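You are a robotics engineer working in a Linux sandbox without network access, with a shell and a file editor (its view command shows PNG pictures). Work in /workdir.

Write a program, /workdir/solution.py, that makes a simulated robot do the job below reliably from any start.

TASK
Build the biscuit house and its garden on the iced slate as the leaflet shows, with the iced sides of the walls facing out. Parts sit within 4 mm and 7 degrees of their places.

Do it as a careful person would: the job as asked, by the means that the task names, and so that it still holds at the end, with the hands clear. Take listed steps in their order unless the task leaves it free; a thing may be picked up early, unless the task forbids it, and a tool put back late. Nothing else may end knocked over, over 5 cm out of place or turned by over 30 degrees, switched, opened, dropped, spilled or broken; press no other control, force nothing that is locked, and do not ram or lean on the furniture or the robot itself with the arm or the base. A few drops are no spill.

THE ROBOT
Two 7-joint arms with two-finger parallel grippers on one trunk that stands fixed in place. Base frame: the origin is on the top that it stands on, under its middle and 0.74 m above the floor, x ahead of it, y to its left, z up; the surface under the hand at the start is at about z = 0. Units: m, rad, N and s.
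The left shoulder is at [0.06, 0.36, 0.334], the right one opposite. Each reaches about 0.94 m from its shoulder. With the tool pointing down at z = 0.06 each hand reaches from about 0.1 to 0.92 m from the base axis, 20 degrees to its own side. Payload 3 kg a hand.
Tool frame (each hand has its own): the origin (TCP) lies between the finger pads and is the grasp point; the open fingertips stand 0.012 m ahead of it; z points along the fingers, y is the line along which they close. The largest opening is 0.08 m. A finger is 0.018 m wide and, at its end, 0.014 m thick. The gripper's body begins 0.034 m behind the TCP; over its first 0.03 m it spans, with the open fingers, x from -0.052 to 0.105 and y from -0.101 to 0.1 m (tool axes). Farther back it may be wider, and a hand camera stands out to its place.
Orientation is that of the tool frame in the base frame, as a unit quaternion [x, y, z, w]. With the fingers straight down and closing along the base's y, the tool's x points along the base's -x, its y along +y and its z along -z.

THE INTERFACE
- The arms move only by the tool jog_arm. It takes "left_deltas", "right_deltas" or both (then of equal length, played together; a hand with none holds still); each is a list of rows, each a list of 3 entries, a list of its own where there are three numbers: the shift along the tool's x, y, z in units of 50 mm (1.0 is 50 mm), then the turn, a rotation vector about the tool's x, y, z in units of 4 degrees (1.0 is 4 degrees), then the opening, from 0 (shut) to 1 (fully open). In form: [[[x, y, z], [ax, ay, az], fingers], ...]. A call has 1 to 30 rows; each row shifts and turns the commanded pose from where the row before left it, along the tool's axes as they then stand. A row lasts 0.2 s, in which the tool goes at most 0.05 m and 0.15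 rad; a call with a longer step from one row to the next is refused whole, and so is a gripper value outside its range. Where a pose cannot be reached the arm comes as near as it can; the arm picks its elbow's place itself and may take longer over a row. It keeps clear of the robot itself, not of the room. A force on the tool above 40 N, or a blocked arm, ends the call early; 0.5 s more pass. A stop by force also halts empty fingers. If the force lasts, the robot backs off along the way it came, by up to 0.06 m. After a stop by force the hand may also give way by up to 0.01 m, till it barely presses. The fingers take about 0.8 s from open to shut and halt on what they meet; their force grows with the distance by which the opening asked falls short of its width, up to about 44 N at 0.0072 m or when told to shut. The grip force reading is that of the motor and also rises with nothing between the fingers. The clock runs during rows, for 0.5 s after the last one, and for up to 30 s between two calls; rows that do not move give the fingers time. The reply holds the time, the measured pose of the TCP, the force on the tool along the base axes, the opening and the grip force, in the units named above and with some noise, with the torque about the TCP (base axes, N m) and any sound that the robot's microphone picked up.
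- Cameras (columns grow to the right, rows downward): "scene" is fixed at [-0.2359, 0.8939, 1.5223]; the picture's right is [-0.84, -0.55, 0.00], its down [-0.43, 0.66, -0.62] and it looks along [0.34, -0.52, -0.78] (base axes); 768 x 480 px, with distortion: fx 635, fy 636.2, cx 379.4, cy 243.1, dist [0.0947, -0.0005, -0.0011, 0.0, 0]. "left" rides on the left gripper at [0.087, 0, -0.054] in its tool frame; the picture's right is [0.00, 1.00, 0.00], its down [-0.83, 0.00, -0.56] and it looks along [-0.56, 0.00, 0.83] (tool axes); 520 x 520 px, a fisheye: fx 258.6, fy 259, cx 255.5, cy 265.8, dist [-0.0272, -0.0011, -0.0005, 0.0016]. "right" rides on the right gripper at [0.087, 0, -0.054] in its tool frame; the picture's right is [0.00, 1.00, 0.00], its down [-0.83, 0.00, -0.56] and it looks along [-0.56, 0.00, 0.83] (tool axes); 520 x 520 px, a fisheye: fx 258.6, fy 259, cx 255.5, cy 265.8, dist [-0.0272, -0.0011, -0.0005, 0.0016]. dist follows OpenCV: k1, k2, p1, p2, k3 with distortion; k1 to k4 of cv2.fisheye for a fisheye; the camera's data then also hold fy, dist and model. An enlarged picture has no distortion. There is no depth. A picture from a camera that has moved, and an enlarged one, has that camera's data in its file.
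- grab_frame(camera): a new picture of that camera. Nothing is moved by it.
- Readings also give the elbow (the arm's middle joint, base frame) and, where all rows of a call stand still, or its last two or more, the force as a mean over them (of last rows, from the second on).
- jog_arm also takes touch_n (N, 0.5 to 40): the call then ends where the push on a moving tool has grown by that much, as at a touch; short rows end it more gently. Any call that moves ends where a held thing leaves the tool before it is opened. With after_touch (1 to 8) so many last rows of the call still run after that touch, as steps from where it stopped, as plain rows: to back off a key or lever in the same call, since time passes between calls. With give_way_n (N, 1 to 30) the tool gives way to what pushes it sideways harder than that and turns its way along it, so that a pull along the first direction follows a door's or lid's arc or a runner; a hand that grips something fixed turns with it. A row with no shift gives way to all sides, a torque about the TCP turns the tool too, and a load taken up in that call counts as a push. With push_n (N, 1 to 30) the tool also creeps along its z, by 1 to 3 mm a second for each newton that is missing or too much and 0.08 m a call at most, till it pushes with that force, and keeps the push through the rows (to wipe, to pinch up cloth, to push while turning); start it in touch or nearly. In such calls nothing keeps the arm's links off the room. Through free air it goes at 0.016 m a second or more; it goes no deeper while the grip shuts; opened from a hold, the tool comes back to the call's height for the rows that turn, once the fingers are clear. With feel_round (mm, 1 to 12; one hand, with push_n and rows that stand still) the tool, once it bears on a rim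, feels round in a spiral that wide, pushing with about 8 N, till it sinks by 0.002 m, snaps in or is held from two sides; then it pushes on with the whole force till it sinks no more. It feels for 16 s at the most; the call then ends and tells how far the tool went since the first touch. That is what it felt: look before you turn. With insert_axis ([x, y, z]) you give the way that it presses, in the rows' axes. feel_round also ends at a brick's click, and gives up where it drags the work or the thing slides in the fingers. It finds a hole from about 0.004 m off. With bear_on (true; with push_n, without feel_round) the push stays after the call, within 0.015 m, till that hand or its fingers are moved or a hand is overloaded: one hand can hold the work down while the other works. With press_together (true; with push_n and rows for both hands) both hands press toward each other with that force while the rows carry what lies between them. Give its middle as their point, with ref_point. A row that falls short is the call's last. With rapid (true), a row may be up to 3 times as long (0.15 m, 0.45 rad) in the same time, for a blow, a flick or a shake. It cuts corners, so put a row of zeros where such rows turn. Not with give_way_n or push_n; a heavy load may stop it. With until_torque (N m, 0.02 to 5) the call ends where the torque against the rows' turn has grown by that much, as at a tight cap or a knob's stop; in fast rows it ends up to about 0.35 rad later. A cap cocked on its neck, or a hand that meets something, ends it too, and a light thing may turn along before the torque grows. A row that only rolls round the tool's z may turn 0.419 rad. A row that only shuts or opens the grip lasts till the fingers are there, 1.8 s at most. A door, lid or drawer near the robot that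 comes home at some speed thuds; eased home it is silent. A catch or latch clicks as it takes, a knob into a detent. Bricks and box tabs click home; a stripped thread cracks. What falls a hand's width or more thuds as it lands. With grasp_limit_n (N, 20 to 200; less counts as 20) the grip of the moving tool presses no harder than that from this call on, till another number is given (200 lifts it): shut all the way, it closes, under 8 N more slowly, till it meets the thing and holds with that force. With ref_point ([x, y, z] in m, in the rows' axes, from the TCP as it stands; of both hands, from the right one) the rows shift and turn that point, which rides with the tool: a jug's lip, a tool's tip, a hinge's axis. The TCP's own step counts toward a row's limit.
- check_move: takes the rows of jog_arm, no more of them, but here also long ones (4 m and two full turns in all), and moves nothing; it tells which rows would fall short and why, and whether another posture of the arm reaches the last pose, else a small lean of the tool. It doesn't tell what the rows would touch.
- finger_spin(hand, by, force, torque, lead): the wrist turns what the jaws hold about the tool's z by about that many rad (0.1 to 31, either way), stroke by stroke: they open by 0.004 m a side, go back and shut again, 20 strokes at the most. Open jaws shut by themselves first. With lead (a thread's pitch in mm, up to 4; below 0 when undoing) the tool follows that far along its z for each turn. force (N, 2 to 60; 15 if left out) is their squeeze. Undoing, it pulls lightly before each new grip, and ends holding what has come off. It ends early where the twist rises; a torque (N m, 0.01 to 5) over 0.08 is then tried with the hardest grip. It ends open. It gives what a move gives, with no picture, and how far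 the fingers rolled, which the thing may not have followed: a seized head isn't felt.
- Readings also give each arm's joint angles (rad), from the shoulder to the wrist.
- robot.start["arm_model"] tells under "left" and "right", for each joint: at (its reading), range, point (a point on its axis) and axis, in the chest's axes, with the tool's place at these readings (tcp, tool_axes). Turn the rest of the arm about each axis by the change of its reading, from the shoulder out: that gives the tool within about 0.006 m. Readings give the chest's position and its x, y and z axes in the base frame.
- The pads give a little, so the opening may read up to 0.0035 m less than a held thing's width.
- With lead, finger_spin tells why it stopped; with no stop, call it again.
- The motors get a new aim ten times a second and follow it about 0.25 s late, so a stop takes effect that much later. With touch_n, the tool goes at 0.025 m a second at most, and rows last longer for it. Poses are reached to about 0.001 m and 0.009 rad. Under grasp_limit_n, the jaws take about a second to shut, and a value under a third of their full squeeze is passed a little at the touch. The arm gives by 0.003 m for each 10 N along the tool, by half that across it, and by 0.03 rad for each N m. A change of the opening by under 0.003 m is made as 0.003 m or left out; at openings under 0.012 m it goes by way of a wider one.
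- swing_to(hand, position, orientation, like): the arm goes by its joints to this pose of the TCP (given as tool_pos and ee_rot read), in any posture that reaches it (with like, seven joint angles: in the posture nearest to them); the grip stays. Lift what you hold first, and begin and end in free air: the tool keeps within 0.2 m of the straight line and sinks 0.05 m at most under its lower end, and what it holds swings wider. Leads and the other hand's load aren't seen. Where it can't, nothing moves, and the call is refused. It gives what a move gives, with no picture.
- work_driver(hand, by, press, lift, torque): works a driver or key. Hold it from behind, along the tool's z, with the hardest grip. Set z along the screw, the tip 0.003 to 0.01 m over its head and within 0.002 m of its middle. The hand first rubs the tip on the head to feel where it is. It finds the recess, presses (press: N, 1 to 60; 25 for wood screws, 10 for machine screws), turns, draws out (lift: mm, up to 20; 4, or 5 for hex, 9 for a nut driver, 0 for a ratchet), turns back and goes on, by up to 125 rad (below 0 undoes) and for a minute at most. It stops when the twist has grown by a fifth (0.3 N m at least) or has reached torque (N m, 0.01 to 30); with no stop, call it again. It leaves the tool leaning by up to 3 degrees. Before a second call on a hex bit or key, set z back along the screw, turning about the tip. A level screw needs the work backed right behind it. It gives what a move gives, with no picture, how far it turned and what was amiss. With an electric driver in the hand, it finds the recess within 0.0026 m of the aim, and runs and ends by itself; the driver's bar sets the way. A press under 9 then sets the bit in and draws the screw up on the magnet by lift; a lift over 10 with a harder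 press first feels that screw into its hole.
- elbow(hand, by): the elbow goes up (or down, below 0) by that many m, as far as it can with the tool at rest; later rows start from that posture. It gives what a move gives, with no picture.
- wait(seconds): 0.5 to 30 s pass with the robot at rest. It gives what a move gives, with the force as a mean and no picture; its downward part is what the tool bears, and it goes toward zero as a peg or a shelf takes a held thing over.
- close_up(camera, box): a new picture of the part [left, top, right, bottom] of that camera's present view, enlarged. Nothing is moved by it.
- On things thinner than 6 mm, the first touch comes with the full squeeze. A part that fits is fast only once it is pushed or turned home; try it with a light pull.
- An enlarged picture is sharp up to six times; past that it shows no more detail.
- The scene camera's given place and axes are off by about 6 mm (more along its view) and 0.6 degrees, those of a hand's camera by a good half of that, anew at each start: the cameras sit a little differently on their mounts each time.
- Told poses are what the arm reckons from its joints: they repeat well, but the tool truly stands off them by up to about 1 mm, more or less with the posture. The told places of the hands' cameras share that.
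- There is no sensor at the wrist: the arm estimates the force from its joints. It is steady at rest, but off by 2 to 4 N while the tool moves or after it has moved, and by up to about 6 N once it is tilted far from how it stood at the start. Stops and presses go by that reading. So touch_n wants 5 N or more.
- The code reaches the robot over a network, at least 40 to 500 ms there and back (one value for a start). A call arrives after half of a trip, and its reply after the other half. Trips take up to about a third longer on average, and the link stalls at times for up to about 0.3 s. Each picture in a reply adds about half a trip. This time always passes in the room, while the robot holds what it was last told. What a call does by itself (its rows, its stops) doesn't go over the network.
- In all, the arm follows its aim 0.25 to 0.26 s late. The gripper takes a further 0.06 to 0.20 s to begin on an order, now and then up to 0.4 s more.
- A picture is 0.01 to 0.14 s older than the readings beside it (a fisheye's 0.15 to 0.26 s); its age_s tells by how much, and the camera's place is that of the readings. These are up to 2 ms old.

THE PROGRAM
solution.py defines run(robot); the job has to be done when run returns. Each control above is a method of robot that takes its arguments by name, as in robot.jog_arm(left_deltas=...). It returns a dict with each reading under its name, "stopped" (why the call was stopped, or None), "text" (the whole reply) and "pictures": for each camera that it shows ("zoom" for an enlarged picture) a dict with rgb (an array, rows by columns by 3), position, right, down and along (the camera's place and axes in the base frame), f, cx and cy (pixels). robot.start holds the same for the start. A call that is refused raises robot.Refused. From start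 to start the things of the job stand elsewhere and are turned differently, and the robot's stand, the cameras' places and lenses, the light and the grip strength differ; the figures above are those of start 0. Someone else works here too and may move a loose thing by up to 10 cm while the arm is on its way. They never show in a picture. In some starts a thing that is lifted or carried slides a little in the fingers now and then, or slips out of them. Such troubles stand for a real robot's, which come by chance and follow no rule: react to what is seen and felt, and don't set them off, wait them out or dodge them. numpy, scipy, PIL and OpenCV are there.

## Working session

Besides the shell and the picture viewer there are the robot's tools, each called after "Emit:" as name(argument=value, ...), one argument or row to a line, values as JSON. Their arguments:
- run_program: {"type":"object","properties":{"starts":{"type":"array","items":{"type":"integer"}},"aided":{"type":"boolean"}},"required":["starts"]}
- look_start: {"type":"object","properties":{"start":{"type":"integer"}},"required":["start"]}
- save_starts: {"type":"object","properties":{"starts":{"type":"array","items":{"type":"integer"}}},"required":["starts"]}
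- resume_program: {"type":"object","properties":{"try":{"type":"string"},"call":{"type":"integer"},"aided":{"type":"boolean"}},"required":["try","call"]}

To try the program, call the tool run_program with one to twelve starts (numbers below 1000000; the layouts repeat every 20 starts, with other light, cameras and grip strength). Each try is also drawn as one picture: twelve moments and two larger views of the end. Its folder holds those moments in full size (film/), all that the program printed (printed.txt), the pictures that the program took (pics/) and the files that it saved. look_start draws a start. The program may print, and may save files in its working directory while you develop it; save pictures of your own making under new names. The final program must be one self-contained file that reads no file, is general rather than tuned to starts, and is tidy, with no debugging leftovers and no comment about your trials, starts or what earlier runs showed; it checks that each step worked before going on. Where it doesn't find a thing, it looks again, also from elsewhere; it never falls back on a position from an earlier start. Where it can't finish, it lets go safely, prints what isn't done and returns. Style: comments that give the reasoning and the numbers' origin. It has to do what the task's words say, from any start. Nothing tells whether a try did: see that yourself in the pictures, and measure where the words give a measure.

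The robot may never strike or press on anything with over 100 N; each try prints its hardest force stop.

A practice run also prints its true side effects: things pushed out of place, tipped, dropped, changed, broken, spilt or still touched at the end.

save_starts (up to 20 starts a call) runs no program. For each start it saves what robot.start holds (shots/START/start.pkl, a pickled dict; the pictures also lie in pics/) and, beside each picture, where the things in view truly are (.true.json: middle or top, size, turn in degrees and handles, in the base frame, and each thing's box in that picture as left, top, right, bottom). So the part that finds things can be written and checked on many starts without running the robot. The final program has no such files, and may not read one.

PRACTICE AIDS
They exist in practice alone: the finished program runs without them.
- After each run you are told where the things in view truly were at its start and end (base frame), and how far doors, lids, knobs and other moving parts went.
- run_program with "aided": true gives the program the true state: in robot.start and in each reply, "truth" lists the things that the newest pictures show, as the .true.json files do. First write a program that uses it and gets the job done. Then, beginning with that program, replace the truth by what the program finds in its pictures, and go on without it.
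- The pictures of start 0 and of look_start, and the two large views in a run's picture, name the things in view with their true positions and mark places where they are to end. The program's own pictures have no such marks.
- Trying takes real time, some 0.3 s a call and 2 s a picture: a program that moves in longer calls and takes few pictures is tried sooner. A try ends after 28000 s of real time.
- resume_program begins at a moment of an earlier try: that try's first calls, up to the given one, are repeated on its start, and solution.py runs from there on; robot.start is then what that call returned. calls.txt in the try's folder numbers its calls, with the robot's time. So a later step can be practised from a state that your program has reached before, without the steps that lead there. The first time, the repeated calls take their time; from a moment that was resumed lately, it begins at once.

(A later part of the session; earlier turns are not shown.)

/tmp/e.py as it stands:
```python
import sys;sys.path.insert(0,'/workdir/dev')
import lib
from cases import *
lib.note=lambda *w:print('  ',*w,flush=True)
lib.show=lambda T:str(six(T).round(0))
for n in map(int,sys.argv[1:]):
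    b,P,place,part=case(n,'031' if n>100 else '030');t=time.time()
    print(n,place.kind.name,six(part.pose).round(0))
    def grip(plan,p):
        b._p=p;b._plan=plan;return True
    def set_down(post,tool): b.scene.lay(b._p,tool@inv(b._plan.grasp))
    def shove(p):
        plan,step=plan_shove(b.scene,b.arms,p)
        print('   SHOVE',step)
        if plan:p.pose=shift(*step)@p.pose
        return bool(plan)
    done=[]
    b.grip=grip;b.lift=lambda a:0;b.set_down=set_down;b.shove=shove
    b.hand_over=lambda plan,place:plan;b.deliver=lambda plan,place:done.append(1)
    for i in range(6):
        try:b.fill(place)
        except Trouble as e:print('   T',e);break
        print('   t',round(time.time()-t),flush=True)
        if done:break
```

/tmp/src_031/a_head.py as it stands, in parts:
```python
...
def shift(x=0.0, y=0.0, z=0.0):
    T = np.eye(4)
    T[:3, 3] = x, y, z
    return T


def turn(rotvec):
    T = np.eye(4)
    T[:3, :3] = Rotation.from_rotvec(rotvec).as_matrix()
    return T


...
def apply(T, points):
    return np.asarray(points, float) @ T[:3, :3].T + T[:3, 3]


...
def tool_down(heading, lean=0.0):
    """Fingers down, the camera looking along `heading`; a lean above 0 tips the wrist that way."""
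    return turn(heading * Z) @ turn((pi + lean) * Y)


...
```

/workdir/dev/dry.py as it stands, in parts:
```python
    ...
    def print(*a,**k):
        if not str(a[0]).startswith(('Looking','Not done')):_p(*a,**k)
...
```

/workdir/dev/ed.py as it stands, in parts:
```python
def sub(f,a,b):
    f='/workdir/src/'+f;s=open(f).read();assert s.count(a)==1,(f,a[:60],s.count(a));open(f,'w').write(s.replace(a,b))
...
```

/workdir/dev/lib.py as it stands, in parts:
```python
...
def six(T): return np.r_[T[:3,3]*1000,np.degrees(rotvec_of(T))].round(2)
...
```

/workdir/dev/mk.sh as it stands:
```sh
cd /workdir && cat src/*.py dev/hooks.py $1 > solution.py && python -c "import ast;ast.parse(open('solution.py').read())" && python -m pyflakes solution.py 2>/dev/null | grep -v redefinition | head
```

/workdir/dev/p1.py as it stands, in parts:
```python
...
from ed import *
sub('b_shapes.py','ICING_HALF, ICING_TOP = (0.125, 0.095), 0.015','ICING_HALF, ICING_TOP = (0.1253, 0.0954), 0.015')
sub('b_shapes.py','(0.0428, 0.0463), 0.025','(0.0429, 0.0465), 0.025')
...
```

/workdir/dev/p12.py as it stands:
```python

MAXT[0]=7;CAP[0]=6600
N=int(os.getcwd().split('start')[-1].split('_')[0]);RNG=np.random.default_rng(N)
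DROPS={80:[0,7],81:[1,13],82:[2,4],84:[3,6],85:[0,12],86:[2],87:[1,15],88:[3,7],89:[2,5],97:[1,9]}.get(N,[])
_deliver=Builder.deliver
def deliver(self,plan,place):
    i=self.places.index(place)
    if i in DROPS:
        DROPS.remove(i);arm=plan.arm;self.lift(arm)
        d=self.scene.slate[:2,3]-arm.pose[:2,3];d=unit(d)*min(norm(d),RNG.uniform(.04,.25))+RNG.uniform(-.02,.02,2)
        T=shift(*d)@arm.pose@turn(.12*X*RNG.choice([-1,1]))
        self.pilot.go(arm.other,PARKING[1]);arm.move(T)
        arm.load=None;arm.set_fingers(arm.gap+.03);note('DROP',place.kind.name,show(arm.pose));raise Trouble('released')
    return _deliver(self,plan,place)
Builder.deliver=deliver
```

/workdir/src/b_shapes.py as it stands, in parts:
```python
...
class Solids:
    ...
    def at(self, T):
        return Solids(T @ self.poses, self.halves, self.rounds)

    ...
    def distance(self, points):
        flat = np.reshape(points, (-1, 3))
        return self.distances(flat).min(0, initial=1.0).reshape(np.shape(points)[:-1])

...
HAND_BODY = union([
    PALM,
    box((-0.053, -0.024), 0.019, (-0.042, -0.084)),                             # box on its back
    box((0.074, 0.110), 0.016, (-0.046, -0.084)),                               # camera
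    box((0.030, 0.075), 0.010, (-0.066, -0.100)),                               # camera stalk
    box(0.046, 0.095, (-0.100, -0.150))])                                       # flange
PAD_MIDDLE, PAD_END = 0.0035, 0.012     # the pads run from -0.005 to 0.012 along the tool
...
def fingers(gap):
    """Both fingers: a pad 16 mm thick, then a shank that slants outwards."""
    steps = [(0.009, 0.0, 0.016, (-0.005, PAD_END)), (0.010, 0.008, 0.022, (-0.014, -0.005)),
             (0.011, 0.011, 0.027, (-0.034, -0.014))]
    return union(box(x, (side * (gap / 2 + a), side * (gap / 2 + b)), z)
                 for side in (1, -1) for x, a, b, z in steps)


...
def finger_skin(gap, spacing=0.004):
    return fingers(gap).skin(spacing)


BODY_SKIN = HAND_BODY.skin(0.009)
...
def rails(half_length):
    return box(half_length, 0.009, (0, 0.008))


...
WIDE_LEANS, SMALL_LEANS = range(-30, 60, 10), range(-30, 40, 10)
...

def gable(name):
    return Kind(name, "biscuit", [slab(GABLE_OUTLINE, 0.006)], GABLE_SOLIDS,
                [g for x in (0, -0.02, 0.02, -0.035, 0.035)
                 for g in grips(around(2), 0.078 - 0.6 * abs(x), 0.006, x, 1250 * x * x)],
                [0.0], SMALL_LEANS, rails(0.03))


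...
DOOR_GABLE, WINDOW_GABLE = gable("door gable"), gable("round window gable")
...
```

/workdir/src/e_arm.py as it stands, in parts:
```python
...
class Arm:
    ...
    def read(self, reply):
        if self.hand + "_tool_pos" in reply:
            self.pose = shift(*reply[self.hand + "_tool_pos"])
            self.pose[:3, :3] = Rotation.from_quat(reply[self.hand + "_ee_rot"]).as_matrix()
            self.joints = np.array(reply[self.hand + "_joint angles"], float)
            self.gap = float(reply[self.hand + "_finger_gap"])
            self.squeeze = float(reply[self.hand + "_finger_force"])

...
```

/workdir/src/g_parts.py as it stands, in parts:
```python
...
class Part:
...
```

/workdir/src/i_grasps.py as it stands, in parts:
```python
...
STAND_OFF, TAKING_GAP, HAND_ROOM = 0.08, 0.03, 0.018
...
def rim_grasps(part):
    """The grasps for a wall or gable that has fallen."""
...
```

```bash
cd /workdir; export OMP_NUM_THREADS=1; cat > /tmp/c.py <<'E'
exec(open('/workdir/dev/lib.py').read())
p=Part(DOOR_GABLE,shift(z=.003)@turn(pi/2*X))
G=[g for g,w,c in rim_grasps(p) if g[0,3]<0 and .5<c<.52]
for g in G+[G[0]@shift(z=.01)@turn(radians(a)*Y)@shift(z=-.01) for a in (7,-7)]:
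  print(six(g),g[:3,2].round(2))
  for x in (.035,.045,.052,.058):
    print(x,[[round(1000*(HAND_BODY+fingers(.013)).at(g).distance(apply(shift(x,0,.078-.6*x)@turn(radians(l)*Y)@tool_down(h)@shift(z=-PAD_MIDDLE),np.r_[BODY_SKIN, finger_skin(TAKING_GAP, 0.01)])).min()) for h in (0,pi)] for l in range(10,100,10)])
E
python /tmp/c.py
```

```text
[-68.81  10.5   55.61  49.01 -94.15  94.15] [-0. -1. -0.]
0.035 [[-7, -7], [1, 1], [8, 8], [14, 14], [19, 19], [24, 24], [27, 27], [26, 26], [26, 26]]
0.045 [[-2, -2], [6, 6], [12, 12], [19, 19], [26, 26], [33, 33], [37, 37], [36, 36], [35, 35]]
0.052 [[2, 2], [10, 10], [18, 18], [25, 25], [33, 33], [40, 40], [44, 44], [43, 43], [42, 42]]
0.058 [[9, 9], [16, 16], [23, 23], [31, 31], [39, 39], [45, 45], [50, 50], [49, 49], [49, 49]]
[-68.81  10.5   55.61  82.39  42.89 -42.89] [-0. -1. -0.]
0.035 [[-7, -7], [1, 1], [8, 8], [14, 14], [19, 19], [24, 24], [27, 27], [26, 26], [26, 26]]
0.045 [[-2, -2], [6, 6], [12, 12], [19, 19], [26, 26], [33, 33], [37, 37], [36, 36], [35, 35]]
0.052 [[2, 2], [10, 10], [18, 18], [25, 25], [33, 33], [40, 40], [44, 44], [43, 43], [42, 42]]
0.058 [[9, 9], [16, 16], [23, 23], [31, 31], [39, 39], [45, 45], [50, 50], [49, 49], [49, 49]]
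[-68.11  10.43  54.61  42.4  -89.35  95.22] [-0.07 -0.99  0.1 ]
0.035 [[-7, -7], [1, 1], [8, 8], [13, 13], [17, 17], [20, 20], [21, 21], [20, 20], [20, 20]]
0.045 [[-2, -2], [6, 6], [12, 12], [19, 19], [24, 24], [28, 28], [31, 31], [30, 30], [29, 29]]
0.052 [[1, 1], [9, 9], [16, 16], [22, 22], [28, 28], [34, 34], [38, 38], [37, 37], [37, 37]]
0.058 [[4, 4], [12, 12], [19, 19], [26, 26], [32, 32], [39, 39], [44, 44], [43, 43], [43, 43]]
[-69.51  10.43  56.61  55.73 -98.86  92.76] [ 0.07 -0.99 -0.1 ]
0.035 [[-7, -7], [1, 1], [8, 8], [14, 14], [21, 21], [28, 28], [33, 33], [32, 32], [32, 32]]
0.045 [[3, 3], [8, 8], [15, 15], [23, 23], [31, 31], [38, 38], [43, 43], [42, 42], [42, 42]]
0.052 [[9, 9], [16, 16], [23, 23], [30, 30], [38, 38], [46, 46], [50, 50], [49, 49], [49, 49]]
0.058 [[14, 14], [22, 22], [25, 29], [30, 37], [44, 45], [52, 52], [56, 56], [55, 55], [55, 55]]
```

```bash
cd /workdir; export OMP_NUM_THREADS=1; python - <<'E'
import sys;sys.path.insert(0,'/workdir/dev')
from ed import *
sub('b_shapes.py','(0, -0.02, 0.02, -0.035, 0.035)','(0, -0.02, 0.02, -0.057, 0.057)')
sub('b_shapes.py','''1250 * x * x)],
                [0.0], SMALL_LEANS, rails(0.03))''','''1250 * x * x)],
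                [0.0], range(-40, 50, 10), rails(0.03))''')
sub('b_shapes.py','''def gable(name):
''','''def gable(name):
    # It is taken near its top; by a shoulder only from the other hand, whose palm covers the top.
''')
E
timeout 550 python /tmp/e.py 117 81 85 84 86 88 89
```

```text
117 round window gable [ 340. -118.   21.  101.   11.    9.]
   STAGE round window gable right 3.59 [0.345 0.302 0.018] [-68.  10.  54.  30. -80.  96.]
   t 14
   PLAN round window gable right 2.13 [ 69.  10.  56.  82. -43.  43.]
   t 22
81 door gable [334. 191.  12. -38.  39. -85.]
   PLAN door gable left 1.76 [ 69.  -8.  56. -82. -43. -43.]
   t 8
85 round window gable [410. 284.  15. -52.  77. -86.]
   PLAN round window gable right 2.07 [-69.  -8.  56. -49. -94. -94.]
   t 7
84 wall [ 365.   22.   43.  -35. -102. -114.]
   STAGE wall right 0.77 [0.387 0.272 0.018] [-21.   9.  26.  90.  -6.  -6.]
   t 14
   PLAN wall left 2.86 [-38.  11.  26.  88.  24.  24.]
   t 23
86 wall [354. 137.  29. -67.  73. -72.]
   SHOVE [0.   0.15 0.  ]
   t 19
   PLAN wall left 3.71 [  38.  -11.   26.   30. -110. -110.]
   t 31
88 wall [340. 238.  13.  59.  64.  78.]
   STAGE wall left 4.67 [0.394 0.403 0.018] [ -34.   10.   27.  -28. -116.  103.]
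   t 14
   PLAN wall left 3.81 [-38.  11.  26.  88.  24.  24.]
   t 22
89 wall [394. 175.  17. -81.  64. -85.]
   STAGE wall left 0.73 [0.395 0.402 0.018] [ -21.   -9.   26.    8. -124. -124.]
   t 16
   PLAN wall left 3.85 [-38. -11.  26.  30. 110. 110.]
   t 26
```

```bash
cd /workdir; sed -i 's/^DROPS=.*/DROPS={60:[0],61:[1],62:[0,8],63:[1,14],64:[2],65:[1],66:[3],67:[0,11],68:[1],69:[2]}.get(N,[])/' dev/p12.py; sh dev/mk.sh dev/p12.py
```

```text
(no output)
```

Emit:
run_program(
  starts=[60,61,62,63,64,65,66,67,68,69],
)

```text
start 60: the program ran to its end; ended at 1415 s after 817 calls; force stops 0; side effects: none; picture: runs/034_start60/film.png
truly, at the start (base frame, m): iced slate middle [0.339, -0.046, 0.014], turned -84.0 degrees; door gable middle [0.395, 0.302, 0.054], turned -90.0 degrees; biscuit wall middle [0.395, 0.173, 0.036], turned -90.0 degrees; biscuit roof middle [0.42, -0.265, 0.031], turned -90.0 degrees; biscuit fence middle [0.325, 0.338, 0.026], turned -90.0 degrees; round window gable middle [0.46, 0.302, 0.054], turned -90.0 degrees; biscuit wall middle [0.46, 0.173, 0.036], turned -90.0 degrees; biscuit roof middle [0.42, -0.36, 0.031], turned -90.0 degrees; biscuit fence middle [0.325, 0.258, 0.026], turned -90.0 degrees; wafer roll middle [0.259, 0.295, 0.024], turned 0.0 degrees; sugar snowman middle [0.264, 0.192, 0.034], turned 148.0 degrees; chocolate stick middle [0.46, -0.445, 0.046], turned -90.0 degrees; large star biscuit middle [0.28, -0.26, 0.016], turned -90.0 degrees; medium star biscuit middle [0.28, -0.393, 0.016], turned -90.0 degrees; small star biscuit middle [0.28, -0.332, 0.016], turned -90.0 degrees; tiny star biscuit middle [0.211, -0.532, 0.006], turned -131.0 degrees
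truly, at the end (base frame, m): iced slate middle [0.339, -0.046, 0.014], turned -84.0 degrees; door gable middle [0.311, -0.006, 0.06], turned -84.0 degrees; biscuit wall middle [0.356, 0.045, 0.042], turned -174.0 degrees; biscuit roof middle [0.357, 0.037, 0.094], turned 95.0 degrees; biscuit fence middle [0.325, 0.338, 0.026], turned -90.0 degrees; round window gable middle [0.41, 0.003, 0.059], turned 95.0 degrees; biscuit wall middle [0.364, -0.048, 0.042], turned 6.0 degrees; biscuit roof middle [0.364, -0.04, 0.095], turned 96.0 degrees; biscuit fence middle [0.325, 0.258, 0.026], turned -90.0 degrees; wafer roll middle [0.259, 0.295, 0.024], turned 0.0 degrees; sugar snowman middle [0.264, 0.192, 0.034], turned 148.0 degrees; chocolate stick middle [0.46, -0.445, 0.046], turned -90.0 degrees; large star biscuit middle [0.28, -0.26, 0.016], turned -90.0 degrees; medium star biscuit middle [0.28, -0.393, 0.016], turned -90.0 degrees; small star biscuit middle [0.28, -0.332, 0.016], turned -90.0 degrees; tiny star biscuit middle [0.211, -0.532, 0.006], turned -131.0 degrees
Looking again: released.
Looking again: the round window gable has shifted in the fingers.
Looking again: no round window gable was found.
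Looking again: no round window gable was found.
Stopped: no round window gable was found.
Not done: the round window gable is not in its place.
Not done: the wafer roll is not in its place.
Not done: the chocolate stick is not in its place.
Not done: the large star is not in its place.
Not done: the medium star is not in its place.
Not done: the small star is not in its place.
Not done: the tiny star is not in its place.
Not done: the meringue tip is not in its place.
Not done: the fence is not in its place.
Not done: the fence is not in its place.
Not done: the snowman is not in its place.

start 61: the program ran to its end; ended at 1595 s after 1005 calls; force stops 0; side effects: none; picture: runs/034_start61/film.png
truly, at the start (base frame, m): iced slate middle [0.332, -0.046, 0.014], turned -100.0 degrees; door gable middle [0.395, 0.302, 0.054], turned -90.0 degrees; biscuit wall middle [0.395, 0.173, 0.036], turned -90.0 degrees; biscuit roof middle [0.42, -0.265, 0.031], turned -90.0 degrees; biscuit fence middle [0.325, 0.338, 0.026], turned -90.0 degrees; round window gable middle [0.46, 0.302, 0.054], turned -90.0 degrees; biscuit wall middle [0.46, 0.173, 0.036], turned -90.0 degrees; biscuit roof middle [0.42, -0.36, 0.031], turned -90.0 degrees; biscuit fence middle [0.325, 0.258, 0.026], turned -90.0 degrees; wafer roll middle [0.259, 0.295, 0.024], turned 0.0 degrees; sugar snowman middle [0.16, 0.254, 0.024], turned 111.0 degrees; chocolate stick middle [0.46, -0.445, 0.046], turned -90.0 degrees; large star biscuit middle [0.395, -0.449, 0.016], turned -169.0 degrees; medium star biscuit middle [0.238, -0.528, 0.006], turned 179.0 degrees; small star biscuit middle [0.258, -0.34, 0.016], turned 176.0 degrees; tiny star biscuit middle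 [0.28, -0.45, 0.016], turned -90.0 degrees
truly, at the end (base frame, m): iced slate middle [0.332, -0.046, 0.014], turned -100.0 degrees; door gable middle [0.315, -0.001, 0.06], turned -100.0 degrees; biscuit wall middle [0.373, 0.036, 0.042], turned 170.0 degrees; biscuit roof middle [0.371, 0.029, 0.094], turned 80.0 degrees; biscuit fence middle [0.252, -0.036, 0.032], turned 79.0 degrees; round window gable middle [0.414, -0.018, 0.06], turned 80.0 degrees; biscuit wall middle [0.356, -0.055, 0.042], turned -10.0 degrees; biscuit roof middle [0.357, -0.048, 0.094], turned 80.0 degrees; biscuit fence middle [0.269, 0.054, 0.032], turned 80.0 degrees; wafer roll middle [0.365, -0.01, 0.112], turned 80.0 degrees; sugar snowman middle [0.16, 0.254, 0.024], turned 111.0 degrees; large star biscuit middle [0.345, -0.14, 0.034], turned -100.0 degrees; medium star biscuit middle [0.345, -0.141, 0.045], turned 81.0 degrees; small star biscuit middle [0.345, -0.14, 0.056], turned 139.0 degrees; tiny star biscuit middle [0.346, -0.14, 0.067], turned -101.0 degrees; meringue tip middle [0.344, -0.14, 0.089], turned 152.0 degrees
Looking again: released.
Looking again: the fingers did not get hold of the tiny star.
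Looking again: no grasp suits the snowman.
Looking again: no grasp suits the snowman.
Stopped: no grasp suits the snowman.
Not done: the snowman is not in its place.

start 62: the program ran to its end; ended at 3595 s after 1803 calls; force stops 0; side effects: house star large is still touched; picture: runs/034_start62/film.png
truly, at the start (base frame, m): iced slate middle [0.279, -0.038, 0.014], turned 95.0 degrees; door gable middle [0.395, 0.302, 0.054], turned -90.0 degrees; biscuit wall middle [0.395, 0.173, 0.036], turned -90.0 degrees; biscuit roof middle [0.42, -0.265, 0.031], turned -90.0 degrees; biscuit fence middle [0.325, 0.338, 0.026], turned -90.0 degrees; round window gable middle [0.46, 0.302, 0.054], turned -90.0 degrees; biscuit wall middle [0.46, 0.173, 0.036], turned -90.0 degrees; biscuit roof middle [0.42, -0.36, 0.031], turned -90.0 degrees; biscuit fence middle [0.325, 0.258, 0.026], turned -90.0 degrees; wafer roll middle [0.259, 0.295, 0.024], turned 0.0 degrees; sugar snowman middle [0.17, 0.259, 0.024], turned 124.0 degrees; chocolate stick middle [0.46, -0.445, 0.046], turned -90.0 degrees; large star biscuit middle [0.289, -0.237, 0.016], turned 88.0 degrees; medium star biscuit middle [0.28, -0.393, 0.016], turned -90.0 degrees; small star biscuit middle [0.28, -0.332, 0.016], turned -90.0 degrees; tiny star biscuit middle [0.256, -0.534, 0.006], turned -76.0 degrees
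truly, at the end (base frame, m): iced slate middle [0.279, -0.038, 0.014], turned 95.0 degrees; door gable middle [0.307, -0.078, 0.06], turned 95.0 degrees; biscuit roof middle [0.26, -0.121, 0.094], turned 94.0 degrees; biscuit fence middle [0.325, 0.338, 0.026], turned -90.0 degrees; round window gable middle [0.207, -0.087, 0.059], turned -85.0 degrees; biscuit wall middle [0.252, -0.035, 0.042], turned -175.0 degrees; biscuit roof middle [0.254, -0.044, 0.094], turned -84.0 degrees; biscuit fence middle [0.325, 0.258, 0.026], turned -90.0 degrees; wafer roll middle [0.257, -0.082, 0.113], turned 94.0 degrees; sugar snowman middle [0.17, 0.259, 0.024], turned 124.0 degrees; chocolate stick middle [0.24, 0.053, 0.052], turned 12.0 degrees; large star biscuit middle [0.243, 0.049, 0.096], turned -145.0 degrees; medium star biscuit middle [0.28, -0.393, 0.016], turned -90.0 degrees; small star biscuit middle [0.28, -0.332, 0.016], turned -90.0 degrees; tiny star biscuit middle [0.256, -0.534, 0.006], turned -76.0 degrees; meringue tip middle [0.495, -0.454, 0.027], turned -161.0 degrees
Looking again: released.
Looking again: released.
Looking again: the large star does not go into its place.
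Looking again: the large star does not go into its place.
Looking again: the large star does not go into its place.
Looking again: the large star does not go into its place.
Looking again: the large star does not go into its place.
Looking again: the large star does not go into its place.
dev cap

start 63: the program ran to its end; ended at 1143 s after 727 calls; force stops 1, the hardest at 77 N; side effects: house front broken; picture: runs/034_start63/film.png
truly, at the start (base frame, m): iced slate middle [0.344, 0.045, 0.014], turned -92.0 degrees; door gable middle [0.393, 0.395, 0.054], turned -92.0 degrees; biscuit wall middle [0.388, 0.266, 0.036], turned -92.0 degrees; biscuit roof middle [0.42, -0.165, 0.031], turned -90.0 degrees; biscuit fence middle [0.324, 0.434, 0.026], turned -92.0 degrees; round window gable middle [0.458, 0.393, 0.054], turned -92.0 degrees; biscuit wall middle [0.453, 0.264, 0.036], turned -92.0 degrees; biscuit roof middle [0.42, -0.26, 0.031], turned -90.0 degrees; biscuit fence middle [0.321, 0.354, 0.026], turned -92.0 degrees; wafer roll middle [0.256, 0.393, 0.024], turned -2.0 degrees; sugar snowman middle [0.351, 0.31, 0.034], turned -4.0 degrees; chocolate stick middle [0.46, -0.345, 0.046], turned -90.0 degrees; large star biscuit middle [0.281, -0.138, 0.016], turned -73.0 degrees; medium star biscuit middle [0.28, -0.293, 0.016], turned -90.0 degrees; small star biscuit middle [0.28, -0.232, 0.016], turned -90.0 degrees; tiny star biscuit middle [0.26, -0.351, 0.016], turned -147.0 degrees
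truly, at the end (base frame, m): iced slate middle [0.344, 0.045, 0.014], turned -92.0 degrees; door gable middle [0.321, 0.085, 0.056], turned -92.0 degrees; biscuit wall middle [0.373, 0.131, 0.042], turned 178.0 degrees; biscuit roof middle [0.372, 0.122, 0.094], turned 90.0 degrees; biscuit fence middle [0.324, 0.434, 0.026], turned -92.0 degrees; round window gable middle [0.422, 0.083, 0.06], turned 87.0 degrees; biscuit wall middle [0.37, 0.039, 0.042], turned -2.0 degrees; biscuit roof middle [0.369, 0.047, 0.094], turned -93.0 degrees; biscuit fence middle [0.321, 0.354, 0.026], turned -92.0 degrees; wafer roll middle [0.256, 0.393, 0.024], turned -2.0 degrees; sugar snowman middle [0.351, 0.31, 0.034], turned -4.0 degrees; chocolate stick middle [0.46, -0.345, 0.046], turned -90.0 degrees; large star biscuit middle [0.281, -0.138, 0.016], turned -73.0 degrees; medium star biscuit middle [0.28, -0.293, 0.016], turned -90.0 degrees; small star biscuit middle [0.28, -0.232, 0.016], turned -90.0 degrees; tiny star biscuit middle [0.26, -0.351, 0.016], turned -147.0 degrees
Looking again: released.
Looking again: no grasp suits the door gable.
Looking again: no door gable was found.
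Stopped: no door gable was found.
Not done: the door gable is not in its place.
Not done: the wafer roll is not in its place.
Not done: the chocolate stick is not in its place.
Not done: the large star is not in its place.
Not done: the medium star is not in its place.
Not done: the small star is not in its place.
Not done: the tiny star is not in its place.
Not done: the meringue tip is not in its place.
Not done: the fence is not in its place.
Not done: the fence is not in its place.
Not done: the snowman is not in its place.

start 64: the program ran to its end; ended at 1947 s after 1147 calls; force stops 0; side effects: none; picture: runs/034_start64/film.png
truly, at the start (base frame, m): iced slate middle [0.322, 0.051, 0.014], turned -23.0 degrees; door gable middle [0.39, 0.401, 0.054], turned -92.0 degrees; biscuit wall middle [0.387, 0.272, 0.036], turned -92.0 degrees; biscuit roof middle [0.42, -0.165, 0.031], turned -90.0 degrees; biscuit fence middle [0.321, 0.439, 0.026], turned -92.0 degrees; round window gable middle [0.455, 0.399, 0.054], turned -92.0 degrees; biscuit wall middle [0.452, 0.27, 0.036], turned -92.0 degrees; biscuit roof middle [0.42, -0.26, 0.031], turned -90.0 degrees; biscuit fence middle [0.319, 0.359, 0.026], turned -92.0 degrees; wafer roll middle [0.254, 0.397, 0.024], turned -2.0 degrees; sugar snowman middle [0.222, 0.284, 0.034], turned 10.0 degrees; chocolate stick middle [0.46, -0.345, 0.046], turned -90.0 degrees; large star biscuit middle [0.28, -0.16, 0.016], turned -90.0 degrees; medium star biscuit middle [0.28, -0.293, 0.016], turned -90.0 degrees; small star biscuit middle [0.28, -0.232, 0.016], turned -90.0 degrees; tiny star biscuit middle [0.28, -0.35, 0.016], turned -90.0 degrees
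truly, at the end (base frame, m): iced slate middle [0.322, 0.051, 0.014], turned -23.0 degrees; door gable middle [0.273, 0.044, 0.06], turned -23.0 degrees; biscuit wall middle [0.25, 0.108, 0.042], turned -113.0 degrees; biscuit roof middle [0.257, 0.107, 0.094], turned 157.0 degrees; biscuit fence middle [0.209, 0.012, 0.032], turned 157.0 degrees; round window gable middle [0.312, 0.137, 0.06], turned 157.0 degrees; biscuit wall middle [0.336, 0.073, 0.042], turned 67.0 degrees; biscuit roof middle [0.329, 0.076, 0.094], turned -23.0 degrees; biscuit fence middle [0.295, -0.025, 0.032], turned 157.0 degrees; wafer roll middle [0.293, 0.091, 0.112], turned 157.0 degrees; sugar snowman middle [0.375, -0.039, 0.04], turned -35.0 degrees; large star biscuit middle [0.416, 0.044, 0.034], turned -84.0 degrees; medium star biscuit middle [0.416, 0.043, 0.045], turned -142.0 degrees; small star biscuit middle [0.416, 0.044, 0.056], turned -143.0 degrees; tiny star biscuit middle [0.415, 0.043, 0.067], turned -142.0 degrees; meringue tip middle [0.415, 0.043, 0.089], turned 158.0 degrees
Looking again: released.
Looking again: the wafer roll slipped out of the fingers.
Looking again: the fence has shifted in the fingers.

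start 65: the program ran to its end; ended at 1897 s after 998 calls; force stops 0; side effects: house front broken; picture: runs/034_start65/film.png
truly, at the start (base frame, m): iced slate middle [0.339, -0.048, 0.014], turned 91.0 degrees; door gable middle [0.395, 0.302, 0.054], turned -90.0 degrees; biscuit wall middle [0.395, 0.173, 0.036], turned -90.0 degrees; biscuit roof middle [0.42, -0.265, 0.031], turned -90.0 degrees; biscuit fence middle [0.325, 0.338, 0.026], turned -90.0 degrees; round window gable middle [0.46, 0.302, 0.054], turned -90.0 degrees; biscuit wall middle [0.46, 0.173, 0.036], turned -90.0 degrees; biscuit roof middle [0.42, -0.36, 0.031], turned -90.0 degrees; biscuit fence middle [0.325, 0.258, 0.026], turned -90.0 degrees; wafer roll middle [0.259, 0.295, 0.024], turned 0.0 degrees; sugar snowman middle [0.243, 0.164, 0.034], turned 28.0 degrees; chocolate stick middle [0.46, -0.445, 0.046], turned -90.0 degrees; large star biscuit middle [0.266, -0.25, 0.016], turned -73.0 degrees; medium star biscuit middle [0.28, -0.393, 0.016], turned -90.0 degrees; small star biscuit middle [0.264, -0.323, 0.016], turned -147.0 degrees; tiny star biscuit middle [0.235, -0.529, 0.006], turned -132.0 degrees
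truly, at the end (base frame, m): iced slate middle [0.339, -0.048, 0.014], turned 91.0 degrees; door gable middle [0.364, -0.095, 0.058], turned 91.0 degrees; biscuit wall middle [0.315, -0.137, 0.042], turned 1.0 degrees; biscuit roof middle [0.42, -0.265, 0.031], turned -90.0 degrees; biscuit fence middle [0.324, 0.338, 0.026], turned -90.0 degrees; round window gable middle [0.263, -0.09, 0.06], turned -89.0 degrees; biscuit wall middle [0.313, -0.047, 0.042], turned -179.0 degrees; biscuit roof middle [0.345, 0.045, 0.036], turned -26.0 degrees; biscuit fence middle [0.324, 0.259, 0.026], turned -90.0 degrees; wafer roll middle [0.258, 0.295, 0.024], turned 0.0 degrees; sugar snowman middle [0.331, -0.44, 0.034], turned -4.0 degrees; chocolate stick middle [0.46, -0.445, 0.046], turned -90.0 degrees; large star biscuit middle [0.266, -0.25, 0.016], turned -73.0 degrees; medium star biscuit middle [0.28, -0.393, 0.016], turned -90.0 degrees; small star biscuit middle [0.264, -0.323, 0.016], turned -147.0 degrees; tiny star biscuit middle [0.235, -0.529, 0.006], turned -132.0 degrees
Looking again: released.
Looking again: the other hand did not get hold of the door gable.
Looking again: no grasp suits the door gable.
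Looking again: no grasp suits the door gable.
Looking again: the fingers did not get hold of the door gable.
Looking again: the roof did not stay in its place.
Looking again: the roof did not stay in its place.
Looking again: the roof did not stay in its place.
dev cap

start 66: the program ran to its end; ended at 1315 s after 617 calls; force stops 0; side effects: none; picture: runs/034_start66/film.png
truly, at the start (base frame, m): iced slate middle [0.333, 0.065, 0.014], turned -92.0 degrees; door gable middle [0.395, 0.402, 0.054], turned -90.0 degrees; biscuit wall middle [0.395, 0.273, 0.036], turned -90.0 degrees; biscuit roof middle [0.42, -0.165, 0.031], turned -90.0 degrees; biscuit fence middle [0.325, 0.438, 0.026], turned -90.0 degrees; round window gable middle [0.46, 0.402, 0.054], turned -90.0 degrees; biscuit wall middle [0.46, 0.273, 0.036], turned -90.0 degrees; biscuit roof middle [0.42, -0.26, 0.031], turned -90.0 degrees; biscuit fence middle [0.325, 0.358, 0.026], turned -90.0 degrees; wafer roll middle [0.259, 0.395, 0.024], turned 0.0 degrees; sugar snowman middle [0.32, 0.499, 0.024], turned -10.0 degrees; chocolate stick middle [0.46, -0.345, 0.046], turned -90.0 degrees; large star biscuit middle [0.284, -0.123, 0.016], turned 92.0 degrees; medium star biscuit middle [0.28, -0.293, 0.016], turned -90.0 degrees; small star biscuit middle [0.265, -0.231, 0.016], turned 146.0 degrees; tiny star biscuit middle [0.28, -0.35, 0.016], turned -90.0 degrees
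truly, at the end (base frame, m): iced slate middle [0.333, 0.065, 0.014], turned -92.0 degrees; door gable middle [0.31, 0.107, 0.06], turned -92.0 degrees; biscuit wall middle [0.362, 0.152, 0.042], turned 178.0 degrees; biscuit roof middle [0.361, 0.145, 0.094], turned 88.0 degrees; biscuit fence middle [0.325, 0.438, 0.026], turned -90.0 degrees; round window gable middle [0.41, 0.104, 0.06], turned 88.0 degrees; biscuit wall middle [0.358, 0.059, 0.042], turned -1.0 degrees; biscuit roof middle [0.358, 0.067, 0.094], turned -92.0 degrees; biscuit fence middle [0.325, 0.358, 0.026], turned -90.0 degrees; wafer roll middle [0.259, 0.395, 0.024], turned 0.0 degrees; sugar snowman middle [0.42, -0.29, 0.023], turned 51.0 degrees; chocolate stick middle [0.463, -0.347, 0.046], turned -90.0 degrees; large star biscuit middle [0.284, -0.123, 0.016], turned 92.0 degrees; medium star biscuit middle [0.28, -0.293, 0.016], turned -90.0 degrees; small star biscuit middle [0.265, -0.231, 0.016], turned 146.0 degrees; tiny star biscuit middle [0.28, -0.35, 0.016], turned -90.0 degrees
Looking again: released.
Looking again: the snowman is no longer where it was seen.
Looking again: no grasp suits the wafer roll.
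Looking again: no grasp suits the wafer roll.
Stopped: no grasp suits the wafer roll.
Not done: the wafer roll is not in its place.
Not done: the chocolate stick is not in its place.
Not done: the large star is not in its place.
Not done: the medium star is not in its place.
Not done: the small star is not in its place.
Not done: the tiny star is not in its place.
Not done: the meringue tip is not in its place.
Not done: the fence is not in its place.
Not done: the fence is not in its place.
Not done: the snowman is not in its place.

start 67: the program ran to its end; ended at 1921 s after 1170 calls; force stops 0; side effects: house back broken; picture: runs/034_start67/film.png
truly, at the start (base frame, m): iced slate middle [0.318, 0.052, 0.014], turned -28.0 degrees; door gable middle [0.395, 0.402, 0.054], turned -90.0 degrees; biscuit wall middle [0.395, 0.273, 0.036], turned -90.0 degrees; biscuit roof middle [0.42, -0.165, 0.031], turned -90.0 degrees; biscuit fence middle [0.325, 0.438, 0.026], turned -90.0 degrees; round window gable middle [0.46, 0.402, 0.054], turned -90.0 degrees; biscuit wall middle [0.46, 0.273, 0.036], turned -90.0 degrees; biscuit roof middle [0.42, -0.26, 0.031], turned -90.0 degrees; biscuit fence middle [0.325, 0.358, 0.026], turned -90.0 degrees; wafer roll middle [0.259, 0.395, 0.024], turned 0.0 degrees; sugar snowman middle [0.261, 0.268, 0.034], turned 44.0 degrees; chocolate stick middle [0.46, -0.345, 0.046], turned -90.0 degrees; large star biscuit middle [0.28, -0.16, 0.016], turned -90.0 degrees; medium star biscuit middle [0.237, -0.427, 0.006], turned 137.0 degrees; small star biscuit middle [0.264, -0.229, 0.016], turned -63.0 degrees; tiny star biscuit middle [0.269, -0.342, 0.016], turned 16.0 degrees
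truly, at the end (base frame, m): iced slate middle [0.318, 0.052, 0.014], turned -28.0 degrees; door gable middle [0.264, 0.039, 0.058], turned -28.0 degrees; biscuit wall middle [0.253, 0.117, 0.042], turned -118.0 degrees; biscuit roof middle [0.37, 0.064, 0.064], turned -62.0 degrees; biscuit fence middle [0.325, 0.438, 0.026], turned -90.0 degrees; round window gable middle [0.313, 0.142, 0.059], turned 152.0 degrees; biscuit wall middle [0.33, 0.075, 0.042], turned 62.0 degrees; biscuit roof middle [0.439, 0.085, 0.031], turned -58.0 degrees; biscuit fence middle [0.326, 0.358, 0.026], turned -90.0 degrees; wafer roll middle [0.259, 0.395, 0.024], turned 0.0 degrees; sugar snowman middle [0.261, 0.268, 0.034], turned 44.0 degrees; chocolate stick middle [0.46, -0.345, 0.046], turned -90.0 degrees; large star biscuit middle [0.28, -0.16, 0.016], turned -90.0 degrees; medium star biscuit middle [0.237, -0.427, 0.006], turned 137.0 degrees; small star biscuit middle [0.264, -0.229, 0.016], turned -63.0 degrees; tiny star biscuit middle [0.269, -0.342, 0.016], turned 16.0 degrees
Looking again: released.
Looking again: the way to the slate is blocked.
Looking again: the roof did not stay in its place.
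Looking again: the roof did not stay in its place.
Looking again: the roof did not stay in its place.
Looking again: the roof did not stay in its place.
Looking again: no grasp suits the door gable.
Looking again: no grasp suits the door gable.
dev cap

start 68: the program ran to its end; ended at 2322 s after 1140 calls; force stops 0; side effects: none; picture: runs/034_start68/film.png
truly, at the start (base frame, m): iced slate middle [0.359, 0.054, 0.014], turned -100.0 degrees; door gable middle [0.395, 0.402, 0.054], turned -90.0 degrees; biscuit wall middle [0.395, 0.273, 0.036], turned -90.0 degrees; biscuit roof middle [0.42, -0.165, 0.031], turned -90.0 degrees; biscuit fence middle [0.325, 0.438, 0.026], turned -90.0 degrees; round window gable middle [0.46, 0.402, 0.054], turned -90.0 degrees; biscuit wall middle [0.46, 0.273, 0.036], turned -90.0 degrees; biscuit roof middle [0.42, -0.26, 0.031], turned -90.0 degrees; biscuit fence middle [0.325, 0.358, 0.026], turned -90.0 degrees; wafer roll middle [0.259, 0.395, 0.024], turned 0.0 degrees; sugar snowman middle [0.319, 0.26, 0.034], turned -177.0 degrees; chocolate stick middle [0.46, -0.345, 0.046], turned -90.0 degrees; large star biscuit middle [0.304, -0.154, 0.016], turned 167.0 degrees; medium star biscuit middle [0.212, -0.448, 0.006], turned -43.0 degrees; small star biscuit middle [0.28, -0.232, 0.016], turned -90.0 degrees; tiny star biscuit middle [0.269, -0.347, 0.016], turned -123.0 degrees
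truly, at the end (base frame, m): iced slate middle [0.359, 0.054, 0.014], turned -100.0 degrees; door gable middle [0.342, 0.1, 0.059], turned -100.0 degrees; biscuit wall middle [0.384, 0.046, 0.042], turned -10.0 degrees; biscuit roof middle [0.398, 0.13, 0.095], turned 81.0 degrees; biscuit fence middle [0.279, 0.064, 0.032], turned 80.0 degrees; round window gable middle [0.441, 0.083, 0.06], turned 80.0 degrees; biscuit wall middle [0.399, 0.137, 0.042], turned 171.0 degrees; biscuit roof middle [0.384, 0.054, 0.094], turned -101.0 degrees; biscuit fence middle [0.295, 0.155, 0.032], turned 80.0 degrees; wafer roll middle [0.391, 0.091, 0.113], turned -100.0 degrees; sugar snowman middle [0.282, -0.019, 0.04], turned 82.0 degrees; large star biscuit middle [0.372, -0.039, 0.034], turned 80.0 degrees; medium star biscuit middle [0.373, -0.039, 0.045], turned 141.0 degrees; small star biscuit middle [0.373, -0.039, 0.056], turned -160.0 degrees; tiny star biscuit middle [0.373, -0.04, 0.067], turned -100.0 degrees; meringue tip middle [0.373, -0.04, 0.089], turned -8.0 degrees
Looking again: the round window gable slipped out of the fingers.
Looking again: released.
Looking again: the other hand did not get hold of the door gable.

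start 69: the program ran to its end; ended at 828 s after 466 calls; force stops 0; side effects: none; picture: runs/034_start69/film.png
truly, at the start (base frame, m): iced slate middle [0.307, 0.062, 0.014], turned 175.0 degrees; door gable middle [0.395, 0.402, 0.054], turned -90.0 degrees; biscuit wall middle [0.395, 0.273, 0.036], turned -90.0 degrees; biscuit roof middle [0.414, -0.147, 0.031], turned -89.0 degrees; biscuit fence middle [0.325, 0.438, 0.026], turned -90.0 degrees; round window gable middle [0.46, 0.402, 0.054], turned -90.0 degrees; biscuit wall middle [0.46, 0.273, 0.036], turned -90.0 degrees; biscuit roof middle [0.416, -0.242, 0.031], turned -89.0 degrees; biscuit fence middle [0.325, 0.358, 0.026], turned -90.0 degrees; wafer roll middle [0.259, 0.395, 0.024], turned 0.0 degrees; sugar snowman middle [0.24, 0.276, 0.034], turned 37.0 degrees; chocolate stick middle [0.457, -0.326, 0.046], turned -89.0 degrees; large star biscuit middle [0.298, -0.151, 0.016], turned 34.0 degrees; medium star biscuit middle [0.276, -0.277, 0.016], turned -89.0 degrees; small star biscuit middle [0.275, -0.216, 0.016], turned -89.0 degrees; tiny star biscuit middle [0.265, -0.44, 0.006], turned 122.0 degrees
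truly, at the end (base frame, m): iced slate middle [0.307, 0.062, 0.014], turned 175.0 degrees; door gable middle [0.351, 0.082, 0.06], turned 175.0 degrees; biscuit wall middle [0.3, 0.036, 0.042], turned -95.0 degrees; biscuit roof middle [0.414, -0.147, 0.031], turned -89.0 degrees; biscuit fence middle [0.325, 0.438, 0.026], turned -90.0 degrees; round window gable middle [0.342, -0.017, 0.06], turned -5.0 degrees; biscuit wall middle [0.314, 0.204, 0.01], turned 180.0 degrees; biscuit roof middle [0.416, -0.242, 0.031], turned -89.0 degrees; biscuit fence middle [0.325, 0.358, 0.026], turned -90.0 degrees; wafer roll middle [0.259, 0.395, 0.024], turned 0.0 degrees; sugar snowman middle [0.45, -0.42, 0.024], turned 128.0 degrees; chocolate stick middle [0.457, -0.326, 0.046], turned -89.0 degrees; large star biscuit middle [0.298, -0.151, 0.016], turned 34.0 degrees; medium star biscuit middle [0.276, -0.277, 0.016], turned -89.0 degrees; small star biscuit middle [0.275, -0.216, 0.016], turned -89.0 degrees; tiny star biscuit middle [0.265, -0.44, 0.006], turned 122.0 degrees
Looking again: released.
Looking again: no grasp suits the wall.
Looking again: no grasp suits the wall.
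Stopped: no grasp suits the wall.
Not done: the wall is not in its place.
Not done: the roof is not in its place.
Not done: the roof is not in its place.
Not done: the wafer roll is not in its place.
Not done: the chocolate stick is not in its place.
Not done: the large star is not in its place.
Not done: the medium star is not in its place.
Not done: the small star is not in its place.
Not done: the tiny star is not in its place.
Not done: the meringue tip is not in its place.
Not done: the fence is not in its place.
Not done: the fence is not in its place.
Not done: the snowman is not in its place.
```

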